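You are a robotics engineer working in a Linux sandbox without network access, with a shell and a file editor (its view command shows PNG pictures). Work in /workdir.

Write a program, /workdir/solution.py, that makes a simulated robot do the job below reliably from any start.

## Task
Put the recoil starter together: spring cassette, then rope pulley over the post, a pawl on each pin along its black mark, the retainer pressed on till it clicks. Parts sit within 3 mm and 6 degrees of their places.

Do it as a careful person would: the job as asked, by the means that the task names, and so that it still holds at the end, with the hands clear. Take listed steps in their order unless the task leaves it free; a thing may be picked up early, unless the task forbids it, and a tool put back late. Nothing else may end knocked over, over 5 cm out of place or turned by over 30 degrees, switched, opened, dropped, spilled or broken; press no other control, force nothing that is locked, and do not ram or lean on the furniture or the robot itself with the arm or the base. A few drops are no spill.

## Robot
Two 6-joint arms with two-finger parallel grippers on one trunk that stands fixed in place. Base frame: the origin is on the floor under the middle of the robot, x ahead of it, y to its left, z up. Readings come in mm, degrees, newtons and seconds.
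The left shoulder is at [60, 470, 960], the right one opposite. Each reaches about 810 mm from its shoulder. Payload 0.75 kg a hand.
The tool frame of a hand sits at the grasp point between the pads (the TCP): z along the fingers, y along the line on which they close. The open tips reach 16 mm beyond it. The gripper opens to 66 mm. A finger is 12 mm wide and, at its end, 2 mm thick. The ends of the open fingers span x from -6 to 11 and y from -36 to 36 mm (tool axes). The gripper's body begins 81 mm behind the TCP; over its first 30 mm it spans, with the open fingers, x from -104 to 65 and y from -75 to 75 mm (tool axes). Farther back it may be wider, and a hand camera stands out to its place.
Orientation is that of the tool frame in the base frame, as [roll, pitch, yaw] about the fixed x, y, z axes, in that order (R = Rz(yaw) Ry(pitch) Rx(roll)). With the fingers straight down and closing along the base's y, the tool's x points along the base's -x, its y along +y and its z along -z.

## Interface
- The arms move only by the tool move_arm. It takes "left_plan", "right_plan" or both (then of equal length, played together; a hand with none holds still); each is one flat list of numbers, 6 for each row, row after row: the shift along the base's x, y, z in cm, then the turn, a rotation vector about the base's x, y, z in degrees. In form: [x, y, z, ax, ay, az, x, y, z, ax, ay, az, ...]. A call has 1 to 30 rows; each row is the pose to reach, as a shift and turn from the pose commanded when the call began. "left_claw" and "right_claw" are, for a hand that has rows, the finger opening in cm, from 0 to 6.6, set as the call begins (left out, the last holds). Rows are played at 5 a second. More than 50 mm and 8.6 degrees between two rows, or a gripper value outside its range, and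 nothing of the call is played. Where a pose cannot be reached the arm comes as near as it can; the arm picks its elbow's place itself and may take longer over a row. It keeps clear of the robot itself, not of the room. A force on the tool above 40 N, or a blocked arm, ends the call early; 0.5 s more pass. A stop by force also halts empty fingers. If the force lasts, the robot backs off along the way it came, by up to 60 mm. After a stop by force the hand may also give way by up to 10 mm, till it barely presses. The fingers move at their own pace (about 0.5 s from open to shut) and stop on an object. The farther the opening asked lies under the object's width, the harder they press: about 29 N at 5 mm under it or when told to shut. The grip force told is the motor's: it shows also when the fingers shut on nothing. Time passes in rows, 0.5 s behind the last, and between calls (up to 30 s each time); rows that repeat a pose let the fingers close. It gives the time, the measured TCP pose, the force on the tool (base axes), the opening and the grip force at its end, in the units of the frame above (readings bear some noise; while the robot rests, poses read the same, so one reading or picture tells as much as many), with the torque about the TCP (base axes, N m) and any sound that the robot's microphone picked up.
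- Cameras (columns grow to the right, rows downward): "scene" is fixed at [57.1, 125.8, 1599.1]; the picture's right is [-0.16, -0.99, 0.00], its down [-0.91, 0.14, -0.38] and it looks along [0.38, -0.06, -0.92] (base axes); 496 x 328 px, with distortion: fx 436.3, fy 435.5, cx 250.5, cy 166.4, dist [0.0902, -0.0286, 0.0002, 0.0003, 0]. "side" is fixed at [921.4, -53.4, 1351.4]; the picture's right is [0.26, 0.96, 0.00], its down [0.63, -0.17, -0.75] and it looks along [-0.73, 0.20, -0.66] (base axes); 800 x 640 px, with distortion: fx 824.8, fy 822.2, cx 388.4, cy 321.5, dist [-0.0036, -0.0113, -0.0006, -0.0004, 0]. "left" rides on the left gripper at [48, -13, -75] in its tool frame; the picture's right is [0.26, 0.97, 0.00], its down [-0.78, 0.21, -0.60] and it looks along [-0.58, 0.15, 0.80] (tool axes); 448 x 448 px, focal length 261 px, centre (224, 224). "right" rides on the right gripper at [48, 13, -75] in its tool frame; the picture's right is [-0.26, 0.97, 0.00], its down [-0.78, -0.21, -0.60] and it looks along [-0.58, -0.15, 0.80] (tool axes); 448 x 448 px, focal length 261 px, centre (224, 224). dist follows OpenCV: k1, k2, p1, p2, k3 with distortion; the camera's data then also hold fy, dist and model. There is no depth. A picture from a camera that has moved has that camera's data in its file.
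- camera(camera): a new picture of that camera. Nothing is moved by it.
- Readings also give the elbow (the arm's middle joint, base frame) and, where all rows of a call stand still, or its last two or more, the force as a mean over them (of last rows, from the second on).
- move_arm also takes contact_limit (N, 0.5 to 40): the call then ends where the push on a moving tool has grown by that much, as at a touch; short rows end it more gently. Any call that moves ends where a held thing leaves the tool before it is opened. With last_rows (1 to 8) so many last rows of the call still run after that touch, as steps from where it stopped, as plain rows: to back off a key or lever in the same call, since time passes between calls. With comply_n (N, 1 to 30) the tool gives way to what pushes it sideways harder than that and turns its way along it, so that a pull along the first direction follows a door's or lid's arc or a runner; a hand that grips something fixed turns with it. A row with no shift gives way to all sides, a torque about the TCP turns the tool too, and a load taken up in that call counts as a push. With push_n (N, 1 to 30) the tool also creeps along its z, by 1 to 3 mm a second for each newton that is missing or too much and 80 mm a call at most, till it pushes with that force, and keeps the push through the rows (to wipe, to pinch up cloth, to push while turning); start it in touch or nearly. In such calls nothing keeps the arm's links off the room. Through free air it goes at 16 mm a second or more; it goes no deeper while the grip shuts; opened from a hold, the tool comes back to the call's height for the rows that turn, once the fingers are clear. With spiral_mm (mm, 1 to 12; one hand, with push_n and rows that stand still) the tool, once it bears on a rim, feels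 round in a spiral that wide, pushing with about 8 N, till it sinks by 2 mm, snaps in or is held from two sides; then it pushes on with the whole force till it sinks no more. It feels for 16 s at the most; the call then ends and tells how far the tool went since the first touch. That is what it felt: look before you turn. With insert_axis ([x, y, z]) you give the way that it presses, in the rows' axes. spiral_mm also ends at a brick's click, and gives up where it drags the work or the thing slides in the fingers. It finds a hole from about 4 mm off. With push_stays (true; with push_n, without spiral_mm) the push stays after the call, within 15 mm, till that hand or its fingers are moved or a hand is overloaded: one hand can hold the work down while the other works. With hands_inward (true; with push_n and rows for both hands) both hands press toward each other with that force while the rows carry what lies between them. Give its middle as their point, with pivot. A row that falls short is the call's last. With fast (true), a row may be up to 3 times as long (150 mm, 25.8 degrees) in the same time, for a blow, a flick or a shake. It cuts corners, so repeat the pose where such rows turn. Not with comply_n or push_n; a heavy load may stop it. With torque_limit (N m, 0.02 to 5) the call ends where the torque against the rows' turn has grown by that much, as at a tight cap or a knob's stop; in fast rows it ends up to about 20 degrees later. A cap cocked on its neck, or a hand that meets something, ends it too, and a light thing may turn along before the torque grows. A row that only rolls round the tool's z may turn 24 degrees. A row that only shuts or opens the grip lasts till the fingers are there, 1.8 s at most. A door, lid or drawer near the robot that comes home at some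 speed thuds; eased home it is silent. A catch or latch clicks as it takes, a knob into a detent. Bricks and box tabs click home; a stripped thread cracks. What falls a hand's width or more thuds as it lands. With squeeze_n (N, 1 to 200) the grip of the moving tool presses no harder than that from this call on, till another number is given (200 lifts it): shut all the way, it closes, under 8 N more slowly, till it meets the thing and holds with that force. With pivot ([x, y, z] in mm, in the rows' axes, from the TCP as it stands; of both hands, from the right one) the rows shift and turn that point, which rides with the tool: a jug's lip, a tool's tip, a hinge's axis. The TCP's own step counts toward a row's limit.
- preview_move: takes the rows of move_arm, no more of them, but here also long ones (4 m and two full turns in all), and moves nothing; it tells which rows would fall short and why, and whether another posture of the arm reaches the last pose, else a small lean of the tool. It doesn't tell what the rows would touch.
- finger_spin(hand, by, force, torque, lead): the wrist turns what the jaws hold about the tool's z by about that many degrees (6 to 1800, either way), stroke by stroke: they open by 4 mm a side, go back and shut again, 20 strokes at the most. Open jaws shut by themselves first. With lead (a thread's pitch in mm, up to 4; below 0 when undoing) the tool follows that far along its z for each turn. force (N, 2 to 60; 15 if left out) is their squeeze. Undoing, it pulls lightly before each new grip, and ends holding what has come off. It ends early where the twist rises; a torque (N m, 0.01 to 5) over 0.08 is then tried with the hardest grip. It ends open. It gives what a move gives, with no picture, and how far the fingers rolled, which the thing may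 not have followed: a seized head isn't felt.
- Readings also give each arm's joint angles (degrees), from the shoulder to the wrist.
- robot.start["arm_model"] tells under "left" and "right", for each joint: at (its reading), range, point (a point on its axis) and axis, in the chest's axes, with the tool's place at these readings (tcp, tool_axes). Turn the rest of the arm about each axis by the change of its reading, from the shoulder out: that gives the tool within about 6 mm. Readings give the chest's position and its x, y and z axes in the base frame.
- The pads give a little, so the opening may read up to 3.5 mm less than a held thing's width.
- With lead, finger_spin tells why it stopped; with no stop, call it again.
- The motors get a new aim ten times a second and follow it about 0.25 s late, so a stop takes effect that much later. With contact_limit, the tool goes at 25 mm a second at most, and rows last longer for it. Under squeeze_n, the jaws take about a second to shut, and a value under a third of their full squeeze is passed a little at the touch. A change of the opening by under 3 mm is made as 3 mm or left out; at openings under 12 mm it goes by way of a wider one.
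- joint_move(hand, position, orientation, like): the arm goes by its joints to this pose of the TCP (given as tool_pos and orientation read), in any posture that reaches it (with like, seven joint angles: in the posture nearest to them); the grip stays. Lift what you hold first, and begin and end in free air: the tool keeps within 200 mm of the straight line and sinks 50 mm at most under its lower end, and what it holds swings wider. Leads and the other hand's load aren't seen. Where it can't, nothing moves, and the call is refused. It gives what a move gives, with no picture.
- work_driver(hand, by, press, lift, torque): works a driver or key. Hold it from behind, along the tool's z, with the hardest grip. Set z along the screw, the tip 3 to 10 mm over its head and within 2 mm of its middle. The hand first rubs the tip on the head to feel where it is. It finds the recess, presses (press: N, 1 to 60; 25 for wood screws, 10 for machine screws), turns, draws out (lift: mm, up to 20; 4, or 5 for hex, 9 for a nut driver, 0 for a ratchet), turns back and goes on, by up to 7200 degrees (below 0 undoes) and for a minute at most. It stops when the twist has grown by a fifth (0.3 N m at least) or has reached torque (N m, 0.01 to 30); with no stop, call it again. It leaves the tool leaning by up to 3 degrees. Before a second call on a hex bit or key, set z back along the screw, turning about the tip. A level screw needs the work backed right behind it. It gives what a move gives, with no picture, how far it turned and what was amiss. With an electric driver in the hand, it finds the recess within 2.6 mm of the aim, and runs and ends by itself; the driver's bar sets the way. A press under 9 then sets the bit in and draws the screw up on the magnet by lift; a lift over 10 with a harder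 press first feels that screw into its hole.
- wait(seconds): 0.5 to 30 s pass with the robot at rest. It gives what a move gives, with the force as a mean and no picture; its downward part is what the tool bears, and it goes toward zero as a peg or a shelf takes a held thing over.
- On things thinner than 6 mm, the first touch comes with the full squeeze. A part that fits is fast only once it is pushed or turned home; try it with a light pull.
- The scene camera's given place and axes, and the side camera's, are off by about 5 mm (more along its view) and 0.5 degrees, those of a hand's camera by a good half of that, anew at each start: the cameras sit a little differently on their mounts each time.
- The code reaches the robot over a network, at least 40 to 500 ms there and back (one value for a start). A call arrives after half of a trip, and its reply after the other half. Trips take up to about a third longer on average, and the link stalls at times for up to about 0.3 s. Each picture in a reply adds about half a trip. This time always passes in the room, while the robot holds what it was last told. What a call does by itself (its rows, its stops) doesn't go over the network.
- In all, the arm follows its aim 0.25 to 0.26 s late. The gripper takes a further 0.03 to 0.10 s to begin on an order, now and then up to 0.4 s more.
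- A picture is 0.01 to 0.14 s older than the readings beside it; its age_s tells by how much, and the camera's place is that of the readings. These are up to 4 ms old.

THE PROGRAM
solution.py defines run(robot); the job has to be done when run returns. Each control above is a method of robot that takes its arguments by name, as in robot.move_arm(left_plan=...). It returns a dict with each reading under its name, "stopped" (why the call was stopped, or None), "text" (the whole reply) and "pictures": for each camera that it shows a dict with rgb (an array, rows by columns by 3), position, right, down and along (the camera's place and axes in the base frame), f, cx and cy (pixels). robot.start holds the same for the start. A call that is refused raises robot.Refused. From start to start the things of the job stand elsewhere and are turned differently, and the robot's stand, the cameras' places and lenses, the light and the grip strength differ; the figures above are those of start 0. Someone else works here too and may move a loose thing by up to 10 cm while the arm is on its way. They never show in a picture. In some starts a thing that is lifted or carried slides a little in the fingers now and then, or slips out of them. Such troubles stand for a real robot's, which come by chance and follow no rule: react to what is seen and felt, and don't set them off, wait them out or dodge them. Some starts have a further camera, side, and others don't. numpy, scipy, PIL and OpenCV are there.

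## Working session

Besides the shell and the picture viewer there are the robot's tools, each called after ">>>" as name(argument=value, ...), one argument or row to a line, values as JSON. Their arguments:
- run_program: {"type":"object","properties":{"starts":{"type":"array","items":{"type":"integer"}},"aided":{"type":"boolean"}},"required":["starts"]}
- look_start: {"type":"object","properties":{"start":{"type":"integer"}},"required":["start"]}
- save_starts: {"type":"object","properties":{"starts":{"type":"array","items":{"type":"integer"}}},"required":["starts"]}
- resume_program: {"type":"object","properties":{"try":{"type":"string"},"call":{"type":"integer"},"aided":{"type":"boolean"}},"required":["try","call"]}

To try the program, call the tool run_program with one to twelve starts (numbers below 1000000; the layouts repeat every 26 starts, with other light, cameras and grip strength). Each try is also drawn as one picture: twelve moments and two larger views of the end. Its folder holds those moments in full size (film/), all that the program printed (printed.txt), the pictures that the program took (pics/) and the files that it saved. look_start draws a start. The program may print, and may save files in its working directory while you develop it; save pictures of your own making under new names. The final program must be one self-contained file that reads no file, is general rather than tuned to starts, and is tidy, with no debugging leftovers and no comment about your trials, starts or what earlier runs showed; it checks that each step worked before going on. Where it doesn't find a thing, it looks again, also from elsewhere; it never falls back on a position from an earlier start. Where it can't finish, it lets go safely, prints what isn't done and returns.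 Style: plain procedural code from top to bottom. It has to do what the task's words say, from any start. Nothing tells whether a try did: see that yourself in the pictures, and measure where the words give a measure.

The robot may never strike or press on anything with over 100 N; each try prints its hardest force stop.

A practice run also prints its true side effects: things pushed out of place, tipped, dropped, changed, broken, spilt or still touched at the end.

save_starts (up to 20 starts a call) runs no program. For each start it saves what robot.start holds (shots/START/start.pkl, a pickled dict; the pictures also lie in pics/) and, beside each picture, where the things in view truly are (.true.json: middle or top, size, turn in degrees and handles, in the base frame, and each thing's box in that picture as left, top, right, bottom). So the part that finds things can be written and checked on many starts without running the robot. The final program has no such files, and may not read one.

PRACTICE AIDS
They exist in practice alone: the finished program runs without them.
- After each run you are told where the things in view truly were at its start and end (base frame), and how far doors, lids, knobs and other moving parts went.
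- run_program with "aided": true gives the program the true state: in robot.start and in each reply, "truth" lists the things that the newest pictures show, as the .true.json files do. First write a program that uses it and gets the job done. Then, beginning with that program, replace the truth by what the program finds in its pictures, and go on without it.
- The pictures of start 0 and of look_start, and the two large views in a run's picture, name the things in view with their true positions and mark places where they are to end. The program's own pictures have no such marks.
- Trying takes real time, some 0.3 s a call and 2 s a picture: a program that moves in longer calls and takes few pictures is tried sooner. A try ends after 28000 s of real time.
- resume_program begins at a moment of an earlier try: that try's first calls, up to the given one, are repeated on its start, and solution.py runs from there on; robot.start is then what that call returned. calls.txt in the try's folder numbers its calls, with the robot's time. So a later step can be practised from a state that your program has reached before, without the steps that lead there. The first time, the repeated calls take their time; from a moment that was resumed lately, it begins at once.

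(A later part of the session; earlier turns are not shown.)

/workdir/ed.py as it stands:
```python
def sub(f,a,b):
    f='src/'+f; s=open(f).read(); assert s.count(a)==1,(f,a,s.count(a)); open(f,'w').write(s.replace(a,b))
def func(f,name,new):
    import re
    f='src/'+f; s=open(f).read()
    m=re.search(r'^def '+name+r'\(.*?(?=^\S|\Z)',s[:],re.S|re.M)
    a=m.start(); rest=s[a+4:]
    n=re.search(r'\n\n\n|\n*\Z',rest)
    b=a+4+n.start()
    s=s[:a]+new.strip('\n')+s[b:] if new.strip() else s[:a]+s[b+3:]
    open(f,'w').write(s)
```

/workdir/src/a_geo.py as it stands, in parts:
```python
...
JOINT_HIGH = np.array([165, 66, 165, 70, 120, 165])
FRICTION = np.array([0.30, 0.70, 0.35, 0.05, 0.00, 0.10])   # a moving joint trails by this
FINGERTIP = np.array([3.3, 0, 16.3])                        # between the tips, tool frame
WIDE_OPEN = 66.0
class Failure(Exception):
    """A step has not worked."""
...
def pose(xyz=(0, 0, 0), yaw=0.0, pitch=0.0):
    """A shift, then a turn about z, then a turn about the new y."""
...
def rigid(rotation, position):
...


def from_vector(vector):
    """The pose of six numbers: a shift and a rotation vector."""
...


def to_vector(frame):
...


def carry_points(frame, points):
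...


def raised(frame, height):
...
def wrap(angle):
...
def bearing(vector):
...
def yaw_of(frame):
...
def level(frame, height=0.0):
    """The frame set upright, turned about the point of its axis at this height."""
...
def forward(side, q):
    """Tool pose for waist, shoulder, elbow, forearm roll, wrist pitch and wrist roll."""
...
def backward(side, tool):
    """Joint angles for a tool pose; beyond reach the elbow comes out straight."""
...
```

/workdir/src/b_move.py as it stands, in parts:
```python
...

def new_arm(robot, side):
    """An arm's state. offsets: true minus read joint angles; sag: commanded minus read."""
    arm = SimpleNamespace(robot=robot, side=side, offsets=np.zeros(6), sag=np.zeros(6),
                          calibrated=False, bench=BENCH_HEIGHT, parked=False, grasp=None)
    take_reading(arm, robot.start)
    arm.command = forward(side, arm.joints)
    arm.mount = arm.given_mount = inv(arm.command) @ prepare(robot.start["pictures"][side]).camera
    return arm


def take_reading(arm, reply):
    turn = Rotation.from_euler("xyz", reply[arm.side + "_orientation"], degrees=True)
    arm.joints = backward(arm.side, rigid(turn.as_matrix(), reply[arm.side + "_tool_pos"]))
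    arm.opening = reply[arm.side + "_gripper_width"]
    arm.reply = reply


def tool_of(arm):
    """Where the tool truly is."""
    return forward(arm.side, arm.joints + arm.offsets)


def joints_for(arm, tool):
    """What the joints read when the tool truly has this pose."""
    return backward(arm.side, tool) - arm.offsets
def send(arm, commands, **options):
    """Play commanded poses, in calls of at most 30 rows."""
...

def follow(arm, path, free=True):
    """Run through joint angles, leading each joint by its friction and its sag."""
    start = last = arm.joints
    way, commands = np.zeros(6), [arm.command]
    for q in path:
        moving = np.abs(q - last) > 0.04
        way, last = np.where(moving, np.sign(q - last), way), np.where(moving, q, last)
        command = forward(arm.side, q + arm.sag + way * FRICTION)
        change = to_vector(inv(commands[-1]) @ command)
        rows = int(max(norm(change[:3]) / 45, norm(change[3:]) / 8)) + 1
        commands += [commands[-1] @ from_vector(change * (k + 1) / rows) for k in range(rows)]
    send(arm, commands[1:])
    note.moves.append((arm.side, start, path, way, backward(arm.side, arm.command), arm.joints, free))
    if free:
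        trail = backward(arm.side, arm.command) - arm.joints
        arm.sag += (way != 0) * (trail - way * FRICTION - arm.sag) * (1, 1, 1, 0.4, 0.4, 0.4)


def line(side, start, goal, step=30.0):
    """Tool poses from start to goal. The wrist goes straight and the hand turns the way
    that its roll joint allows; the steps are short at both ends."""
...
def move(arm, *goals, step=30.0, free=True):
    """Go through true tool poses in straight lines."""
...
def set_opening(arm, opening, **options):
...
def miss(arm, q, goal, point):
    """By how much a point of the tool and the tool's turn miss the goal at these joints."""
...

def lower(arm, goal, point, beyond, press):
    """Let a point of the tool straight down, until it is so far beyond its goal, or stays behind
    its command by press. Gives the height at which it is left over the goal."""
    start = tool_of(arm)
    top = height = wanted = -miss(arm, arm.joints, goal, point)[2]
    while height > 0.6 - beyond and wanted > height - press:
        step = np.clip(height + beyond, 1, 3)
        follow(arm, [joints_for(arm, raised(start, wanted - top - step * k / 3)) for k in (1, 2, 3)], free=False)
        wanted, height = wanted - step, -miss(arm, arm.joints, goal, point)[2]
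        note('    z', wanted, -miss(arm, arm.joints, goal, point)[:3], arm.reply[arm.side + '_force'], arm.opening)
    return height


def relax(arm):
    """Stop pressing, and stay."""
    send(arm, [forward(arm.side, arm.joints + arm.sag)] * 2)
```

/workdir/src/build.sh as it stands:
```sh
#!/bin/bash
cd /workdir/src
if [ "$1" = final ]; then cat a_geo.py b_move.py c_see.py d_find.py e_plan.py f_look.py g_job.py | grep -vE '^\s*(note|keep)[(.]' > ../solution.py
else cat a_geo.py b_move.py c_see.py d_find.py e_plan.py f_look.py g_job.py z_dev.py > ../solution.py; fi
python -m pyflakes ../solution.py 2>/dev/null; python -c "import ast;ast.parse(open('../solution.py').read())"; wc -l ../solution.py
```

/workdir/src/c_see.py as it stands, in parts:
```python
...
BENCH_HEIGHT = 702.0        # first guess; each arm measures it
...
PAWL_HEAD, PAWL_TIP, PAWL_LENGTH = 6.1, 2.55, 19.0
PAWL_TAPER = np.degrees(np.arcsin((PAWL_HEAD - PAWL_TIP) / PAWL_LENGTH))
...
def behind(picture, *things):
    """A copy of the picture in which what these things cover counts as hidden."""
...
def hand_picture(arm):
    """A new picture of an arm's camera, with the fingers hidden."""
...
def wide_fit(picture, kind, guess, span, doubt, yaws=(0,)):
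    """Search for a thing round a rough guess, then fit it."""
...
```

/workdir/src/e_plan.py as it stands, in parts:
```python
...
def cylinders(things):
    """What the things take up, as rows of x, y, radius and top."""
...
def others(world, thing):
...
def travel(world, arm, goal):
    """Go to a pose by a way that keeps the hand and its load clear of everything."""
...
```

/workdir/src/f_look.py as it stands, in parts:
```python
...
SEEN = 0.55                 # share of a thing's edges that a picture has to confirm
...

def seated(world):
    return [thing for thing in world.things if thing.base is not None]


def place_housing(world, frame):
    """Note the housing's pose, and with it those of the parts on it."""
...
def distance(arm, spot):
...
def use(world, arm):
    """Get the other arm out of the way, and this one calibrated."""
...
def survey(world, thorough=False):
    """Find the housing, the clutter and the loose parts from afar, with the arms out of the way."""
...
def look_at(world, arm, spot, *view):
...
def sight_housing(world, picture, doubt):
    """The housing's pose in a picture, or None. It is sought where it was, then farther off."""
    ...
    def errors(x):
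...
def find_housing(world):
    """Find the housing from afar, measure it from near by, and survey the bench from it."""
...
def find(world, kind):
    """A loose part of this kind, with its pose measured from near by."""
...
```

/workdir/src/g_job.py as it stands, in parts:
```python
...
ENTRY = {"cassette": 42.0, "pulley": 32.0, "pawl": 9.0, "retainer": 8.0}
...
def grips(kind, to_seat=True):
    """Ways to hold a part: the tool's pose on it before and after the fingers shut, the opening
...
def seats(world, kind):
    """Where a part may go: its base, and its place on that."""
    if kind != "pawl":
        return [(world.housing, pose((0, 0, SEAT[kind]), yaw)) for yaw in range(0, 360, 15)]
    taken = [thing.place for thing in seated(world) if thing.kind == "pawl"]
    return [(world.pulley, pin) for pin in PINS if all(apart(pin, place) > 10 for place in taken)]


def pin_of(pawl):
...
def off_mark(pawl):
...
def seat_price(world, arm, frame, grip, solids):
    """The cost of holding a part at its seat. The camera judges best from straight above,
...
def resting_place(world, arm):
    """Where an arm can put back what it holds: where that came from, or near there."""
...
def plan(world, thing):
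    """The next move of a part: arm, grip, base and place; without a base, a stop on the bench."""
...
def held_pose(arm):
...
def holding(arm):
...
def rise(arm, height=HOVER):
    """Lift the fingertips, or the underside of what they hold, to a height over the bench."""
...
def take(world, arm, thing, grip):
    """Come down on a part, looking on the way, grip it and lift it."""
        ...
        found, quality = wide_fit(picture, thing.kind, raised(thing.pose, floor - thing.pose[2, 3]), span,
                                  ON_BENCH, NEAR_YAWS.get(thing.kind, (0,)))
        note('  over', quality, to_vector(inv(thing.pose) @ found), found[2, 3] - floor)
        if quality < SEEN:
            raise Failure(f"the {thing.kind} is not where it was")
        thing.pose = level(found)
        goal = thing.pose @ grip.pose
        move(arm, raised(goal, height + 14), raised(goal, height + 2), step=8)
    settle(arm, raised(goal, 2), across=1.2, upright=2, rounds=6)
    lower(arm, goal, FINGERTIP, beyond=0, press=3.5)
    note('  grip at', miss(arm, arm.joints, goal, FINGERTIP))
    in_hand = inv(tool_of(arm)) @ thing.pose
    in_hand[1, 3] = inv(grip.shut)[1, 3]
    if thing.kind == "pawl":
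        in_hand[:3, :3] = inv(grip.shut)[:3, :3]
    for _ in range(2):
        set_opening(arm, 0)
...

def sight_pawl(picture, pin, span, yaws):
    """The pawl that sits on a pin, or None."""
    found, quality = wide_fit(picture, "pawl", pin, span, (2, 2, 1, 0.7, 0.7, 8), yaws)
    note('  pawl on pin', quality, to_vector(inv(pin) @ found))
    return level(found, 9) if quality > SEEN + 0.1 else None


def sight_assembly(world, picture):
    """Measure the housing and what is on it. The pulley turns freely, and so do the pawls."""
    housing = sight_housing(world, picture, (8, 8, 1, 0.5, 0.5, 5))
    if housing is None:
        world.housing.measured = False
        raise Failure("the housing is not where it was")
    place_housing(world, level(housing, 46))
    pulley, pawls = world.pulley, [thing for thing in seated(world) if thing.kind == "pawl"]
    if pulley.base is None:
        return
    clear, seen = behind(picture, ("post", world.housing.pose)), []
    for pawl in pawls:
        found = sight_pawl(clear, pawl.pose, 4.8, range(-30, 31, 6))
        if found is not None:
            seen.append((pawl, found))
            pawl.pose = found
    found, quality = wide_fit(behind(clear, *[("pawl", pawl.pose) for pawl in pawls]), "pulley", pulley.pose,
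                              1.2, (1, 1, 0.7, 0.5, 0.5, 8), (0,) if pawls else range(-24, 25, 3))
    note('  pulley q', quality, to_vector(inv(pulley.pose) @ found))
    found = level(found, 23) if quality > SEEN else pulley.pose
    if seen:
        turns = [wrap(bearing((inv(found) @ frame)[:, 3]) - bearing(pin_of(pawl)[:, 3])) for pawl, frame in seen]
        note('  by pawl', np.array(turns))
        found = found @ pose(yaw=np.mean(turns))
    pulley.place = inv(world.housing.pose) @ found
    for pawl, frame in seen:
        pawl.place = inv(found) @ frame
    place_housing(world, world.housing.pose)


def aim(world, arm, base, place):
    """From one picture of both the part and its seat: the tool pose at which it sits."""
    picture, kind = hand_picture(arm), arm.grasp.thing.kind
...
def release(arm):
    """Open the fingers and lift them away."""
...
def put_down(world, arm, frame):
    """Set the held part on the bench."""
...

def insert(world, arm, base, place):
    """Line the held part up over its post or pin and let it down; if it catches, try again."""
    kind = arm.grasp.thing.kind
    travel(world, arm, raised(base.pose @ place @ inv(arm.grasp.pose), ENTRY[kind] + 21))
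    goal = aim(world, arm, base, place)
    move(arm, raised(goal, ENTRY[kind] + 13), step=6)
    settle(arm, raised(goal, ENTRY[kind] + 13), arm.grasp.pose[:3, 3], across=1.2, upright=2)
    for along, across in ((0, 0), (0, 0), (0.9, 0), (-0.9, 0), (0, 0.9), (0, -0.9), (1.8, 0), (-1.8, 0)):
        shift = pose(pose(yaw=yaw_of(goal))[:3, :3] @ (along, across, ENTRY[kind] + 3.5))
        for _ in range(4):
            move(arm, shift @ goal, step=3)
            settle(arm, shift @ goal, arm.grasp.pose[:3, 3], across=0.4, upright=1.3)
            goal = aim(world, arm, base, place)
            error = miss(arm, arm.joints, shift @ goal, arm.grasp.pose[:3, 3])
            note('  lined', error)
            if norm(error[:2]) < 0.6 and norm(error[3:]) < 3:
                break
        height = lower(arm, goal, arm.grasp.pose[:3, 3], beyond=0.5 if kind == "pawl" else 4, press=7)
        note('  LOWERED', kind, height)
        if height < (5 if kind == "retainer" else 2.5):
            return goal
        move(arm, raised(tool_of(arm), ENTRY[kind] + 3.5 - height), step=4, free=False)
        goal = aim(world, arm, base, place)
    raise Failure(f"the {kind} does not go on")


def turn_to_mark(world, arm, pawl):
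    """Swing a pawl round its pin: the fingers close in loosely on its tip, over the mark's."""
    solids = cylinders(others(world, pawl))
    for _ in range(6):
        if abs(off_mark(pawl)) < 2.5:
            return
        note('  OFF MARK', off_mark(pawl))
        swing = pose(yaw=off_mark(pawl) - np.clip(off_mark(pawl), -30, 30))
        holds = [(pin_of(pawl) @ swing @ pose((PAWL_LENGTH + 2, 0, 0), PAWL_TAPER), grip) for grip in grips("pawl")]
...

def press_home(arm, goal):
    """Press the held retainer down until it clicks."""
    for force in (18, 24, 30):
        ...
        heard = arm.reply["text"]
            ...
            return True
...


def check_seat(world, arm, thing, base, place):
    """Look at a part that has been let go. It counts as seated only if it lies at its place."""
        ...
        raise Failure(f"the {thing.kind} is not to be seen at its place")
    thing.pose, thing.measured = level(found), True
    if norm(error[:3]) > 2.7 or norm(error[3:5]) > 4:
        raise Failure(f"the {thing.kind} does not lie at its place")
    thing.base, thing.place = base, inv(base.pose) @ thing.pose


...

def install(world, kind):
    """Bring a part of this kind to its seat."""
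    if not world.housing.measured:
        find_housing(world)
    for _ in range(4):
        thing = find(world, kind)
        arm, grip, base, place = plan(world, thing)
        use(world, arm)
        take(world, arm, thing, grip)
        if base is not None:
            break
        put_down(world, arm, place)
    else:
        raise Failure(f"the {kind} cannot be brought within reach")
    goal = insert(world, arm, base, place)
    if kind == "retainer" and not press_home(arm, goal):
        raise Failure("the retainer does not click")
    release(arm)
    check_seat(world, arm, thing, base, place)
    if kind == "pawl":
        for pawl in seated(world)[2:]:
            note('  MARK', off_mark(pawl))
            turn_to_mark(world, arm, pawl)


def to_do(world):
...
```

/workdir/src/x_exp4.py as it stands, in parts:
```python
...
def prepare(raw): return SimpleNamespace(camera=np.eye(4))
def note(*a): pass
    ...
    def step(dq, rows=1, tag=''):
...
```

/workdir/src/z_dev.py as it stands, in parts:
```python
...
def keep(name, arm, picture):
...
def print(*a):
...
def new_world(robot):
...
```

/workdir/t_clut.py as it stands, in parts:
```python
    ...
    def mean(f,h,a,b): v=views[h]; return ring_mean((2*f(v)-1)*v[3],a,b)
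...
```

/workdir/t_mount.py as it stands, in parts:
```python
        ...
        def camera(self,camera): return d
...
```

```bash
cd /workdir && cp -r src src_bak1 && cat > e1.py <<'E'
from ed import *
sub('a_geo.py','''FRICTION = np.array([0.30, 0.70, 0.35, 0.05, 0.00, 0.10])   # a moving joint trails by this
''','''FRICTION = np.array([0.30, 0.90, 0.35, 0, 0, 0])            # a moving joint trails by this
GIVE = np.array([0.08, 0.012, 0.014, 0.3, 0.09, 0.3])       # how soft the joints are
''')
func('b_move.py','new_arm','''
def new_arm(robot, side):
    """An arm's state. offsets: true minus read joint angles; sag: commanded minus read."""
    arm = SimpleNamespace(robot=robot, side=side, offsets=np.zeros(6), sag=np.zeros(6), rests=1,
                          calibrated=False, bench=BENCH_HEIGHT, parked=False, grasp=None, clicked=False)
    take_reading(arm, robot.start)
    arm.command = forward(side, arm.joints)
    arm.mount = arm.given_mount = inv(arm.command) @ prepare(robot.start["pictures"][side]).camera
    return arm
''')
func('b_move.py','take_reading','''
def take_reading(arm, reply):
    turn = Rotation.from_euler("xyz", reply[arm.side + "_orientation"], degrees=True)
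    arm.joints = backward(arm.side, rigid(turn.as_matrix(), reply[arm.side + "_tool_pos"]))
    arm.opening = reply[arm.side + "_gripper_width"]
    sounds = reply.get("text", "").partition("heard")[2]
    arm.clicked |= "snap" in sounds or "click" in sounds
    note.reply(arm, reply)


def steady_joints(arm):
    """The joint readings without the wrist's tremor round its command."""
    return np.r_[arm.joints[:3], (backward(arm.side, arm.command) - arm.sag)[3:]]
''')
func('b_move.py','follow','''
def follow(arm, path, free=True):
    """Run through joint angles, leading each joint by its friction and its sag.
    In free air, the sag is learnt anew from where the joints come to rest."""
    start = last = arm.joints
    way, commands = np.zeros(6), [arm.command]
    for q in path:
        moving = np.abs(q - last) > 0.04
        way, last = np.where(moving, np.sign(q - last), way), np.where(moving, q, last)
        command = forward(arm.side, q + arm.sag + way * FRICTION)
        change = to_vector(inv(commands[-1]) @ command)
        rows = int(max(norm(change[:3]) / 45, norm(change[3:]) / 8)) + 1
        commands += [commands[-1] @ from_vector(change * (k + 1) / rows) for k in range(rows)]
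    send(arm, commands[1:])
    note.moves.append((arm.side, start, path, way, backward(arm.side, arm.command), arm.joints, free))
    if free:
        arm.rests = 1 if np.abs(last - start).max() > 4 else min(arm.rests + 1, 4)
        trust = np.r_[(way[:3] != 0) * max(0.7, 1 / arm.rests), [1 / arm.rests] * 3]
        arm.sag += trust * (backward(arm.side, arm.command) - arm.joints - way * FRICTION - arm.sag)
''')
func('b_move.py','settle','''
def effects(arm, q, point):
    """What a degree of each joint does to a point of the tool and to the tool's turn."""
    tool = forward(arm.side, q + arm.offsets)
    return -np.array([miss(arm, q + unit, tool, point) for unit in np.eye(6)]).T


def nudge(arm, goal, point, across, upright, free=True):
    """One small move of a point of the tool toward its goal. The three big joints move in jerks,
    so only those are used that are worth moving, given the errors allowed across and upright."""
    q, scale, options = steady_joints(arm), np.array([across, across, upright, 1.2, 1.2, 1.5]), []
    error, effect = miss(arm, q, goal, point) / scale, effects(arm, q, point) / scale[:, None]
    for big in product((False, True), repeat=3):
        used, change = np.array([*big, True, True, True]), np.zeros(6)
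        change[used] = np.linalg.lstsq(effect[:, used], error, rcond=None)[0]
        options.append((norm(error - effect @ change) ** 2 + norm(0.1 * effect[:, :3] * big) ** 2, change))
    follow(arm, [q + min(options, key=lambda option: option[0])[1]], free)


def settle(arm, goal, point=FINGERTIP, across=1.0, upright=2.0):
    """Bring a point of the tool to its goal, within the given errors."""
    for _ in range(8):
        error = miss(arm, steady_joints(arm), goal, point)
        if arm.rests > 2 and norm(error[:2]) < across and abs(error[2]) < upright and norm(error[3:]) < 2.2:
            return
        nudge(arm, goal, point, across, upright)
''')
func('b_move.py','lower','''
def lower(arm, goal, point, beyond, press):
    """Let a point of the tool straight down, until it is so far beyond its goal, or stays behind
    its command by press. Gives the height at which it is left over the goal."""
    height = wanted = -miss(arm, arm.joints, goal, point)[2]
    while height > 0.6 - beyond and wanted > height - press:
        wanted -= np.clip(height + beyond, 1, 3)
        nudge(arm, raised(goal, wanted), point, 0.5, 0.7, free=False)
        height = -miss(arm, arm.joints, goal, point)[2]
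        note('    z', wanted, -miss(arm, arm.joints, goal, point)[:3], arm.reply[arm.side + '_force'], arm.opening)
    return height
''')
func('b_move.py','relax','''
def relax(arm):
    """Stop pressing, and stay."""
    send(arm, [forward(arm.side, arm.joints + arm.sag)] * 2)
''')
sub('g_job.py','settle(arm, raised(goal, 2), across=1.2, upright=2, rounds=6)','settle(arm, raised(goal, 2))')
func('g_job.py','press_home','''
def press_home(arm):
    """Press the held retainer straight down, harder and harder, until it clicks.
    Each joint is led by as much as it gives under that push."""
    start = backward(arm.side, arm.command)
    lead = -effects(arm, arm.joints, arm.grasp.pose[:3, 3])[2] * GIVE
    commands = [forward(arm.side, start + lead * push) for push in range(0, 70, 5)]
    for count in range(1, len(commands)):
        if arm.clicked or arm.reply[arm.side + "_force"][2] > 32:
            break
        send(arm, [commands[count]] * 2)
        note('  push', count, carry_points(held_pose(arm), (0, 0, 0)), arm.reply[arm.side + '_force'], arm.clicked)
    send(arm, commands[count - 1::-1])
    if not arm.clicked:
        raise Failure("the retainer does not click")
''')
sub('b_move.py','''    note.reply(arm, reply)
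''','''    arm.reply = reply
''')
func('g_job.py','sight_pawl','''
def at_height(picture, frame, height):
    """An upright frame, slid along the line of sight to its known height."""
    sight = frame[:3, 3] - picture.camera[:3, 3]
    return pose(sight * (height - frame[2, 3]) / sight[2]) @ frame


def sight_pawl(picture, guess, span, yaws):
    """The pose of a pawl that sits on its pin, or None."""
    found, quality = wide_fit(picture, "pawl", guess, span, (2, 2, 1, 0.7, 0.7, 8), yaws)
    note('  pawl on pin', quality, to_vector(inv(guess) @ found))
    return at_height(picture, level(found, 9), guess[2, 3]) if quality > SEEN + 0.1 else None
''')
func('g_job.py','sight_assembly','''
def sight_assembly(world, picture):
    """Measure the housing and what is on it; the pulley turns freely, and so do the pawls.
    Gives the pawls that were seen."""
    housing = sight_housing(world, picture, (8, 8, 1, 0.5, 0.5, 5))
    if housing is None:
        world.housing.measured = False
        raise Failure("the housing is not where it was")
    place_housing(world, level(housing, 46))
    pulley, pawls = world.pulley, seated(world, "pawl")
    if pulley.base is None:
        return []
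    clear, seen = behind(picture, ("post", world.housing.pose)), []
    for pawl in pawls:
        found = sight_pawl(clear, pawl.pose, 4.8, range(-30, 31, 6))
        if found is not None:
            seen.append((pawl, found))
            pawl.pose = found
    found, quality = wide_fit(behind(clear, *[("pawl", pawl.pose) for pawl in pawls]), "pulley", pulley.pose,
                              1.2, (1, 1, 0.7, 0.5, 0.5, 8), (0,) if pawls else range(-24, 25, 3))
    note('  pulley q', quality, to_vector(inv(pulley.pose) @ found))
    found = at_height(picture, level(found, 23), pulley.pose[2, 3]) if quality > SEEN else pulley.pose
    note('  pulley off', to_vector(inv(world.housing.pose) @ found)[:3], [np.round((inv(pin_of(pawl)) @ inv(found) @ frame)[:3, 3], 2) for pawl, frame in seen])
    if len(seen) == 2:
        (first, first_pose), (_, second_pose) = seen
        found = pose(found[:3, 3], bearing(first_pose[:, 3] - second_pose[:, 3]) - bearing(pin_of(first)[:, 3]))
    pulley.place = inv(world.housing.pose) @ found
    for pawl, frame in seen:
        pawl.place = inv(found) @ frame
    place_housing(world, world.housing.pose)
    return [pawl for pawl, _ in seen]
''')
sub('f_look.py','''def seated(world):
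    return [thing for thing in world.things if thing.base is not None]''','''def seated(world, kind=None):
    return [thing for thing in world.things if thing.base is not None and kind in (None, thing.kind)]''')
sub('g_job.py','[thing.place for thing in seated(world) if thing.kind == "pawl"]','[pawl.place for pawl in seated(world, "pawl")]')
E
python e1.py
```

```text
(no output)
```

```bash
cd /workdir && cat > e2.py <<'E'
from ed import *
func('g_job.py','sight_assembly','''
def turned_to(frame, sightings):
    """The pulley's frame, turned so that its pins lie under the pawls that were seen."""
    turns = [wrap(bearing((inv(frame) @ found)[:, 3]) - bearing(pin_of(pawl)[:, 3])) for pawl, found in sightings]
    note('  by pawl', np.array(turns))
    return frame @ pose(yaw=np.mean(turns or [0]))


def sight_assembly(world, picture):
    """Measure the housing and what is on it; the pulley turns freely, and so do the pawls.
    Gives the pawls that were seen."""
    housing = sight_housing(world, picture, (8, 8, 1, 0.5, 0.5, 5))
    if housing is None:
        world.housing.measured = False
        raise Failure("the housing is not where it was")
    place_housing(world, level(housing, 46))
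    pulley, pawls = world.pulley, seated(world, "pawl")
    if pulley.base is None:
        return []
    picture, sightings = behind(picture, ("post", world.housing.pose)), []
    for pawl in pawls:
        found = sight_pawl(picture, pawl.pose, 4.8, range(-30, 31, 6))
        if found is not None:
            sightings.append((pawl, found))
            pawl.pose = found
    guess = turned_to(pulley.pose, sightings)
    found, quality = wide_fit(behind(picture, *[("pawl", pawl.pose) for pawl in pawls]), "pulley", guess,
                              1.2, (1, 1, 0.7, 0.5, 0.5, 8), (0,) if pawls else range(-24, 25, 3))
    note('  pulley q', quality, to_vector(inv(guess) @ found))
    found = at_height(picture, level(found, 23), guess[2, 3]) if quality > SEEN else guess
    if len(sightings) == 2:
        found = turned_to(found, sightings)
    note('  pulley off', to_vector(inv(world.housing.pose) @ found)[:2], [np.round((inv(pin_of(pawl)) @ inv(found) @ frame)[:2, 3], 2) for pawl, frame in sightings])
    pulley.place = inv(world.housing.pose) @ found
    for pawl, frame in sightings:
        pawl.place = inv(found) @ frame
    place_housing(world, world.housing.pose)
    return [pawl for pawl, _ in sightings]
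''')
func('g_job.py','insert','''
def insert(world, arm, base, place):
    """Line the held part up over its post or pin and let it down; if it catches, try again."""
    kind, entry = arm.grasp.thing.kind, ENTRY[arm.grasp.thing.kind]
    travel(world, arm, raised(base.pose @ place @ inv(arm.grasp.pose), entry + 21))
    goal = aim(world, arm, base, place)
    move(arm, raised(goal, entry + 13), step=6)
    settle(arm, raised(goal, entry + 13), arm.grasp.pose[:3, 3], across=1.2)
    for along, across in ((0, 0), (0, 0), (0.9, 0), (-0.9, 0), (0, 0.9), (0, -0.9), (1.8, 0), (-1.8, 0)):
        shift = pose(pose(yaw=yaw_of(goal))[:3, :3] @ (along, across, 0))
        for _ in range(4):
            move(arm, raised(shift @ goal, entry + 4), step=3)
            settle(arm, raised(shift @ goal, entry + 4), arm.grasp.pose[:3, 3], across=0.5, upright=1.6)
            goal = aim(world, arm, base, place)
            error = miss(arm, steady_joints(arm), shift @ goal, arm.grasp.pose[:3, 3])
            note('  lined', error)
            if norm(error[:2]) < 1 and norm(error[3:]) < 3:
                break
        height = lower(arm, shift @ goal, arm.grasp.pose[:3, 3], beyond=0.5 if kind == "pawl" else 4, press=7)
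        note('  LOWERED', kind, height)
        if height < (5 if kind == "retainer" else 2.5):
            return
        move(arm, raised(tool_of(arm), entry + 4 - height), step=4, free=False)
        goal = aim(world, arm, base, place)
    raise Failure(f"the {kind} does not go on")
''')
func('g_job.py','turn_to_mark','''
def turn_to_mark(world, pawl):
    """Swing a pawl round its pin: the fingers close in loosely on its tip, over the mark's."""
    solids = cylinders(others(world, pawl))
    swing = pose(yaw=off_mark(pawl) - np.clip(off_mark(pawl), -30, 30))
    place = pin_of(pawl) @ swing @ pose((PAWL_LENGTH + 2, 0, 0), PAWL_TAPER)
    arm, grip = min(product(world.arms, grips("pawl")), key=lambda way: 2 * way[0].parked
                    + seat_price(world, way[0], world.pulley.pose @ place, way[1], solids))
    use(world, arm)
    set_opening(arm, 36)
    travel(world, arm, raised(world.pulley.pose @ place @ grip.pose, 26))
    for height, across in ((12, 1.2), (1, 0.8), (1, 0.5)):
        picture = hand_picture(arm)
        keep('pinch_pawl', arm, picture)
        sight_assembly(world, picture)
        goal = raised(world.pulley.pose @ place @ grip.pose, height)
        move(arm, goal, step=4)
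        settle(arm, goal, across=across, upright=1.5)
    note('  pinch at', to_vector(inv(goal) @ tool_of(arm)))
    for opening in (14, 7, 24):
        set_opening(arm, opening)
    rise(arm)
    set_opening(arm, WIDE_OPEN)


def inspect_pawls(world):
    """See both pawls on their pins, and give the one that lies farther off its mark."""
    spot, pawls, angles = world.housing.pose[:2, 3], seated(world, "pawl"), [[], []]
    arm = min(world.arms, key=lambda arm: distance(arm, spot) + 150 * arm.parked)
    use(world, arm)
    for turn in (0, 50, -50, 0):
        picture = look_at(world, arm, spot, turn, 20, 85)
        keep('inspect_pawl', arm, picture)
        seen = sight_assembly(world, picture)
        note('  MARKS', len(seen), np.array([off_mark(pawl) for pawl in pawls]))
        if len(seen) == 2:
            return max(pawls, key=lambda pawl: abs(off_mark(pawl)))
        for pawl in pawls:
            if all(pawl is not other for other in seen):
                picture = behind(picture, ("post", world.housing.pose))
                found = sight_pawl(picture, world.pulley.pose @ pin_of(pawl), 2.4, range(-120, 121, 8))
                if found is not None:
                    pawl.place = inv(world.pulley.pose) @ found
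        place_housing(world, world.housing.pose)
    for pawl in pawls:
        if all(pawl is not other for other in seen):
            pawl.base, pawl.measured = None, False
    raise Failure("a pawl is not on its pin")


def align_pawls(world):
    for count in range(8):
        pawl = inspect_pawls(world)
        if abs(off_mark(pawl)) < (3 if count < 5 else 4.5):
            return
        turn_to_mark(world, pawl)
    raise Failure("a pawl does not come to lie along its mark")
''')
sub('g_job.py','''    spot, pawls, angles = world.housing.pose[:2, 3], seated(world, "pawl"), [[], []]''','''    spot, pawls = world.housing.pose[:2, 3], seated(world, "pawl")''')
func('g_job.py','install','''
def install(world, kind):
    """Bring a part of this kind to its seat."""
    if not world.housing.measured:
        find_housing(world)
    if kind == "retainer":
        align_pawls(world)
    for _ in range(4):
        thing = find(world, kind)
        arm, grip, base, place = plan(world, thing)
        use(world, arm)
        take(world, arm, thing, grip)
        if base is not None:
            break
        put_down(world, arm, place)
    else:
        raise Failure(f"the {kind} cannot be brought within reach")
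    arm.clicked = False
    insert(world, arm, base, place)
    if kind == "retainer":
        press_home(arm)
        thing.base, thing.place = base, place
    release(arm)
    check_seat(world, arm, thing, base, place)
''')
sub('g_job.py','''    thing.pose, thing.measured = level(found), True
    if norm(error[:3]) > 2.7 or norm(error[3:5]) > 4:
        raise Failure(f"the {thing.kind} does not lie at its place")
''','''    thing.pose, thing.measured = level(found), True
    if norm(error[:3]) > 2.7 or norm(error[3:5]) > 4:
        raise Failure(f"the {thing.kind} does not lie at its place")
    thing.pose = at_height(picture, thing.pose, target[2, 3])
''')
func('g_job.py','run','''
def attempt(step, *arguments):
    """Whether a step has worked; if not, the reason is printed."""
    try:
        step(*arguments)
        return True
    except (Failure, arguments[0].robot.Refused) as trouble:
        print(f"Trouble: {trouble}.")
        return False


def run(robot):
    world, failures = new_world(robot), 0
    while to_do(world) and failures < 3:
        if attempt(install, world, to_do(world)[0]):
            failures = 0
        else:
            failures += 1
            for arm in world.arms:
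                attempt(recover, world, arm) or attempt(let_go, world, arm)
    for arm in world.arms:
        attempt(park, world, arm)
    print("Not done: " + ", ".join(to_do(world)) if to_do(world) else "The starter is assembled.")
''')
func('g_job.py','recover','''
def recover(world, arm):
    """After a mishap, put back what a hand still holds and lift the hand clear."""
    if arm.parked:
        return
    set_opening(arm, 0 if holding(arm) else min(WIDE_OPEN, arm.opening + 16))
    if holding(arm) and arm.grasp.thing.base is None:
        rise(arm)
        if not world.housing.measured:
            survey(world)
        put_down(world, arm, resting_place(world, arm))
    elif holding(arm):
        release(arm)
    arm.grasp = None
    rise(arm)


def let_go(world, arm):
    """Set down what a hand holds right where it is."""
    if holding(arm):
        frame = held_pose(arm)
        lower(arm, raised(tool_of(arm), arm.bench - frame[2, 3]), arm.grasp.pose[:3, 3], beyond=4, press=5)
        release(arm)
    arm.grasp = None
    rise(arm)
''')
E
python e2.py && src/build.sh
```

```text
1605 ../solution.py
```

>>> run_program(
  starts=[55,57],
)

```text
start 55: the program ran to its end; ended at 278 s after 139 calls; force stops 2, the hardest at 45 N; side effects: none; picture: runs/021_start55/film.png
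truly, at the start (base frame, mm): starter housing middle [398.0, -92.0, 729.0], turned -175.0 degrees; spring cassette middle [462.0, 54.0, 707.0], turned -126.0 degrees; rope pulley middle [258.0, 35.0, 718.0], turned -117.0 degrees; starter pawl middle [407.0, 137.0, 706.0], turned 22.0 degrees; starter pawl middle [377.0, 78.0, 706.0], turned -24.0 degrees; retainer middle [434.0, -233.0, 709.0], turned 90.0 degrees; fuel bottle cap middle [600.0, 150.0, 886.0], turned -90.0 degrees; fuel bottle middle [600.0, 150.0, 797.0], turned -90.0 degrees; funnel middle [620.0, 10.0, 752.0], turned -90.0 degrees; hose clips carton middle [565.0, -155.0, 737.0], turned -76.0 degrees
truly, at the end (base frame, mm): starter housing middle [398.0, -94.0, 729.0], turned -175.0 degrees; spring cassette middle [397.0, -84.0, 711.0], turned -135.0 degrees; rope pulley middle [251.0, -5.0, 718.0], turned -118.0 degrees; starter pawl middle [407.0, 137.0, 706.0], turned 22.0 degrees; starter pawl middle [377.0, 78.0, 706.0], turned -24.0 degrees; retainer middle [434.0, -233.0, 709.0], turned 90.0 degrees; third tool cabinet drawer middle [50.0, -1149.0, 599.0], slid to -0.0 (shut 0.0, open 375.0); second tool cabinet drawer middle [50.0, -1149.0, 726.0], slid to 0.0 (shut 0.0, open 375.0); fourth tool cabinet drawer middle [50.0, -1149.0, 472.0], slid to 0.0 (shut 0.0, open 375.0); spark plugs carton middle [565.0, 725.0, 729.0], turned -99.0 degrees
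truly, parts that move: parts scale tare button slides from 0 (shut) to 2 (open) mm: -0 at the start, -0 to -0 on the way, -0 at the end; third tool cabinet drawer slides from 0 (shut) to 375 (open) mm: -0 at the start, -0 to 0.7 on the way, -0 at the end; fourth tool cabinet drawer slides from 0 (shut) to 375 (open) mm: 0 at the start, 0 to 0 on the way, 0 at the end; second tool cabinet drawer slides from 0 (shut) to 375 (open) mm: 0 at the start, 0 to 0 on the way, 0 at the end
Trouble: the housing is not where it was.
Trouble: the right arm was stopped: stopped in row 22 (right hand): the force on the tool passed its limit at 
Trouble: the right arm was stopped: stopped in row 14 (right hand): the force on the tool passed its limit at 
Trouble: the right arm was stopped: stopped in row 5 (right hand): the arm was blocked (hand on something outs
Trouble: the right arm was stopped: stopped in row 4 (right hand): the arm was blocked (hand on something outs
Trouble: the right arm was stopped: stopped in row 5 (right hand): the arm was blocked (hand on something outs
Not done: pulley, pawl, pawl, retainer

start 57: the program ran to its end; ended at 851 s after 427 calls; force stops 0; side effects: none; picture: runs/021_start57/film.png
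truly, at the start (base frame, mm): starter housing middle [526.0, 116.0, 729.0], turned -45.0 degrees; spring cassette middle [420.0, 298.0, 707.0], turned 142.0 degrees; rope pulley middle [344.0, 173.0, 718.0], turned 14.0 degrees; starter pawl middle [558.0, -26.0, 706.0], turned -112.0 degrees; starter pawl middle [555.0, -90.0, 706.0], turned 68.0 degrees; retainer middle [410.0, 56.0, 709.0], turned 114.0 degrees; fuel bottle cap middle [530.0, 389.0, 886.0], turned -45.0 degrees; fuel bottle middle [530.0, 389.0, 797.0], turned -45.0 degrees; funnel middle [643.0, 304.0, 752.0], turned -45.0 degrees
truly, at the end (base frame, mm): starter housing middle [532.0, 104.0, 729.0], turned -34.0 degrees; spring cassette middle [527.0, 95.0, 711.0], turned 127.0 degrees; rope pulley middle [526.0, 95.0, 732.0], turned 107.0 degrees; starter pawl middle [536.0, 84.0, 743.0], turned -46.0 degrees; starter pawl middle [515.0, 107.0, 743.0], turned 122.0 degrees; retainer middle [410.0, 56.0, 709.0], turned 114.0 degrees; fuel bottle cap middle [530.0, 389.0, 886.0], turned -45.0 degrees; fuel bottle middle [530.0, 389.0, 797.0], turned -45.0 degrees; index card middle [530.0, 672.0, 703.0], turned -39.0 degrees
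truly, parts that move: parts scale tare button slides from 0 (shut) to 2 (open) mm: -0 at the start, -0 to -0 on the way, -0 at the end
Trouble: no free way for the left arm.
Trouble: no free way for the left arm.
Trouble: no free way for the left arm.
Not done: retainer
```

```bash
cd /workdir && grep -vE '^(mount|    z)' runs/021_start55/notes.txt | cut -c1-260
```

```text
INSTALL cassette call 0
 clutter bottle [600. 150.] 1.62
 clutter funnel [618.  20.] 0.94
 clutter carton [ 560. -140.] 0.99
 survey pulley [(np.float32(1.1288455), array([256.,  36.]))]
 survey retainer [(np.float32(1.2877244), array([ 432., -230.]))]
 survey cassette [(np.float32(1.0), array([458.,  54.]))]
 survey pawl [(np.float32(1.1540649), array([382.,  80.]))]
 survey pawl [(np.float32(1.1014962), array([410., 138.]))]
  [0 cal t=24.7]
  housing q 0.92 [-8.78  8.55 -2.28  2.99  1.69  5.15]
view 1 [-0.   -0.02 -0.02  3.76 -1.22 -0.72] [395.79 -74.57 698.66] -176.25 misfit 0.09
  [1 cal t=30.4]
  housing q 0.95 [ 0.16 -3.67  0.31 -0.38  0.17  0.21]
view 2 [-0.   -0.07 -0.11  3.43 -1.02 -2.46] [394.18 -73.35 699.48] -174.26 misfit 0.45
  [2 cal t=39.7]
  housing q 0.92 [ 0.12 -0.2  -0.47 -0.04 -0.08 -0.13]
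view 3 [-0.   -0.17 -0.16  3.36 -0.85 -2.44] [394.37 -73.45 700.41] -174.32 misfit 0.63
  [3 cal t=45.2]
  housing q 0.91 [-0.15  0.01  0.68 -0.02 -0.06 -0.01]
view 4 [ 0.   -0.09 -0.18  3.35 -0.91 -2.36] [394.57 -73.4  700.08] -174.37 misfit 1.15
 clutter bottle [598. 158.] 1.63
 clutter funnel [616.  28.] 0.94
 clutter carton [ 558. -134.] 0.99
 survey pulley [(np.float32(1.1016397), array([256.,  42.]))]
 survey retainer [(np.float32(1.3013266), array([ 430., -222.]))]
 survey cassette [(np.float32(1.0), array([456.,  60.]))]
 survey pawl [(np.float32(1.1553364), array([380.,  86.]))]
 survey pawl [(np.float32(1.0879836), array([410., 144.]))]
  [4 cal t=68.2]
  housing q 0.9 [ 3.23 14.16 -8.78  0.02  1.52 -5.04]
view 1 [-0.    0.01  0.01 -1.47  0.8   0.26] [384.45 -87.37 694.57] -179.37 misfit 0.04
  [5 cal t=72.0]
  housing q 0.9 [-5.25  1.78 -0.15 -0.72  0.64  0.03]
view 2 [-0.    0.1   0.   -1.9   0.25 -3.46] [389.79 -86.3  693.17] -175.51 misfit 0.55
  [6 cal t=78.1]
  housing q 0.9 [-2.18 -0.7   1.87  0.02  0.54  0.23]
view 3 [-0.   -0.02 -0.18 -1.72  0.86 -4.34] [391.03 -84.49 696.3 ] -174.6 misfit 1.84
  [7 cal t=81.9]
  housing q 0.88 [ 0.04  0.75  0.27  0.09  0.08 -0.06]
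view 4 [ 0.   -0.1  -0.02 -1.73  0.82 -4.24] [390.7  -84.28 696.28] -174.7 misfit 1.73
  [8 see_cassette t=85.6]
  sight cassette [454.  54.] 0.94 [456.12  50.79 698.67] 0.0
PLAN cassette 4.45 left tilt 25 w 54.4 seat [0. 0.] [-46.92  50.67  82.58   3.91  21.08   0.49]
  [9 over_cassette t=90.6]
  over 0.92 [ 0.29  0.03 -0.02 -0.21 -0.23  0.02] 2.37
  [10 over_cassette t=94.0]
  over 0.88 [ 0.07  1.08  0.46 -0.14 -0.15  0.01] 2.83
  grip at [-0.84  1.19 -0.25  0.68  0.36 -0.2 ]
  width 54.2
  [11 held_cassette t=105.4]
  held 0.91 [-0.62 -0.45 -0.06 -0.05  0.24 -0.  ] loose 0.91 [-0.62 -0.45 -0.06 -0.05  0.25 -0.01]
  [12 aim_cassette t=109.4]
  held 0.92 [-0.62 -0.46 -0.09 -0.04  0.26 -0.  ] loose 0.92 [-0.62 -0.45 -0.09 -0.04  0.26 -0.01]
  housing q 0.89 [ 0.18 -0.52 -0.24 -0.05 -0.08 -0.05]
  [13 aim_cassette t=114.5]
  held 0.92 [-0.63 -0.45 -0.09 -0.04  0.3  -0.  ] loose 0.92 [-0.64 -0.45 -0.08 -0.04  0.31 -0.01]
  housing q 0.88 [-0.05 -0.08  0.09  0.03 -0.03  0.1 ]
  lined [ -0.4    0.02 -46.97   0.1   -0.02  -0.  ]
  LOWERED cassette 0.59
  [14 open_cassette t=135.4]
  [15 after_cassette t=140.0]
  housing q 0.87 [ 0.37  2.53  0.02 -0.02 -0.1  -0.06]
  CHECK cassette 0.87 [-0.58 -0.04  0.35 -0.08  0.05  0.  ]
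INSTALL pulley call 73
  [16 see_pulley t=145.6]
  sight pulley [254.  38.] 0.91 [252.79  34.34 697.68] 63.96
PLAN pulley 1.61 right tilt -15 w 52.0 seat [0. 0.] [63.66 62.79 51.77 10.11 74.75 57.38]
  [17 over_pulley t=170.6]
  over 0.96 [ 5.5   2.57  1.78  0.14 -0.16  0.11] -0.62
  [18 over_pulley t=174.1]
  over 0.91 [ 0.48 -0.26  0.34  0.04 -0.14  0.03] -0.28
  grip at [-0.8  -2.32 -1.7  -0.92  0.45  0.37]
  width 53.1
  [19 held_pulley t=185.6]
  held 0.87 [ 0.04 -0.18  1.24  0.1  -0.17  0.06] loose 0.86 [ 0.05 -0.17  1.28  0.11 -0.2   0.06]
  [20 aim_pulley t=191.6]
  held 0.88 [ 0.21 -0.4   1.13 -0.18 -0.51  0.07] loose 0.88 [ 0.24 -0.37  1.2  -0.15 -0.6   0.09]
  housing q 0.32 [ 5.82  0.17 -0.27 -0.01  0.01 -6.  ]
PRINT Trouble: the housing is not where it was.
 clutter bottle [600. 150.] 1.63
 clutter funnel [618.  20.] 0.94
 clutter carton [ 560. -140.] 1.0
 survey retainer [(np.float32(1.2975793), array([ 432., -230.]))]
 survey pawl [(np.float32(1.1505128), array([382.,  80.]))]
 survey pawl [(np.float32(1.0967093), array([410., 138.]))]
  [21 open_pulley t=243.0]
INSTALL pulley call 127
 clutter bottle [600. 150.] 1.61
 clutter funnel [618.  22.] 0.93
 clutter carton [ 560. -142.] 0.99
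 survey pulley [(np.float32(1.1425052), array([250.,  -4.]))]
 survey retainer [(np.float32(1.2910287), array([ 432., -230.]))]
 survey pawl [(np.float32(1.1533799), array([382.,  80.]))]
 survey pawl [(np.float32(1.0995007), array([410., 138.]))]
   HEARD 132 263.0 ['stopped in row 22 (right hand): the force on the tool passed its limit at 42 N (the readings are from after the stop); the commanded pose is now the measured one']
PRINT Trouble: the right arm was stopped: stopped in row 22 (right hand): the force on the tool passed its limit at 42 N (the readings are from after the stop); the commanded pose is now the measured one.
INSTALL pulley call 134
   HEARD 135 271.1 ['stopped in row 14 (right hand): the force on the tool passed its limit at 45 N (the readings are from after the stop); the commanded pose is now the measured one']
PRINT Trouble: the right arm was stopped: stopped in row 14 (right hand): the force on the tool passed its limit at 45 N (the readings are from after the stop); the commanded pose is now the measured one.
   HEARD 137 274.6 ['stopped in row 5 (right hand): the arm was blocked (hand on something outside); the commanded pose is now the measured one']
PRINT Trouble: the right arm was stopped: stopped in row 5 (right hand): the arm was blocked (hand on something outside); the commanded pose is now the measured one.
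   HEARD 138 276.2 ['stopped in row 4 (right hand): the arm was blocked (hand on something outside); the commanded pose is now the measured one']
PRINT Trouble: the right arm was stopped: stopped in row 4 (right hand): the arm was blocked (hand on something outside); the commanded pose is now the measured one.
   HEARD 139 278.3 ['stopped in row 5 (right hand): the arm was blocked (hand on something outside); the commanded pose is now the measured one']
PRINT Trouble: the right arm was stopped: stopped in row 5 (right hand): the arm was blocked (hand on something outside); the commanded pose is now the measured one.
PRINT Not done: pulley, pawl, pawl, retainer
real 342.57 cpu 14.76
```

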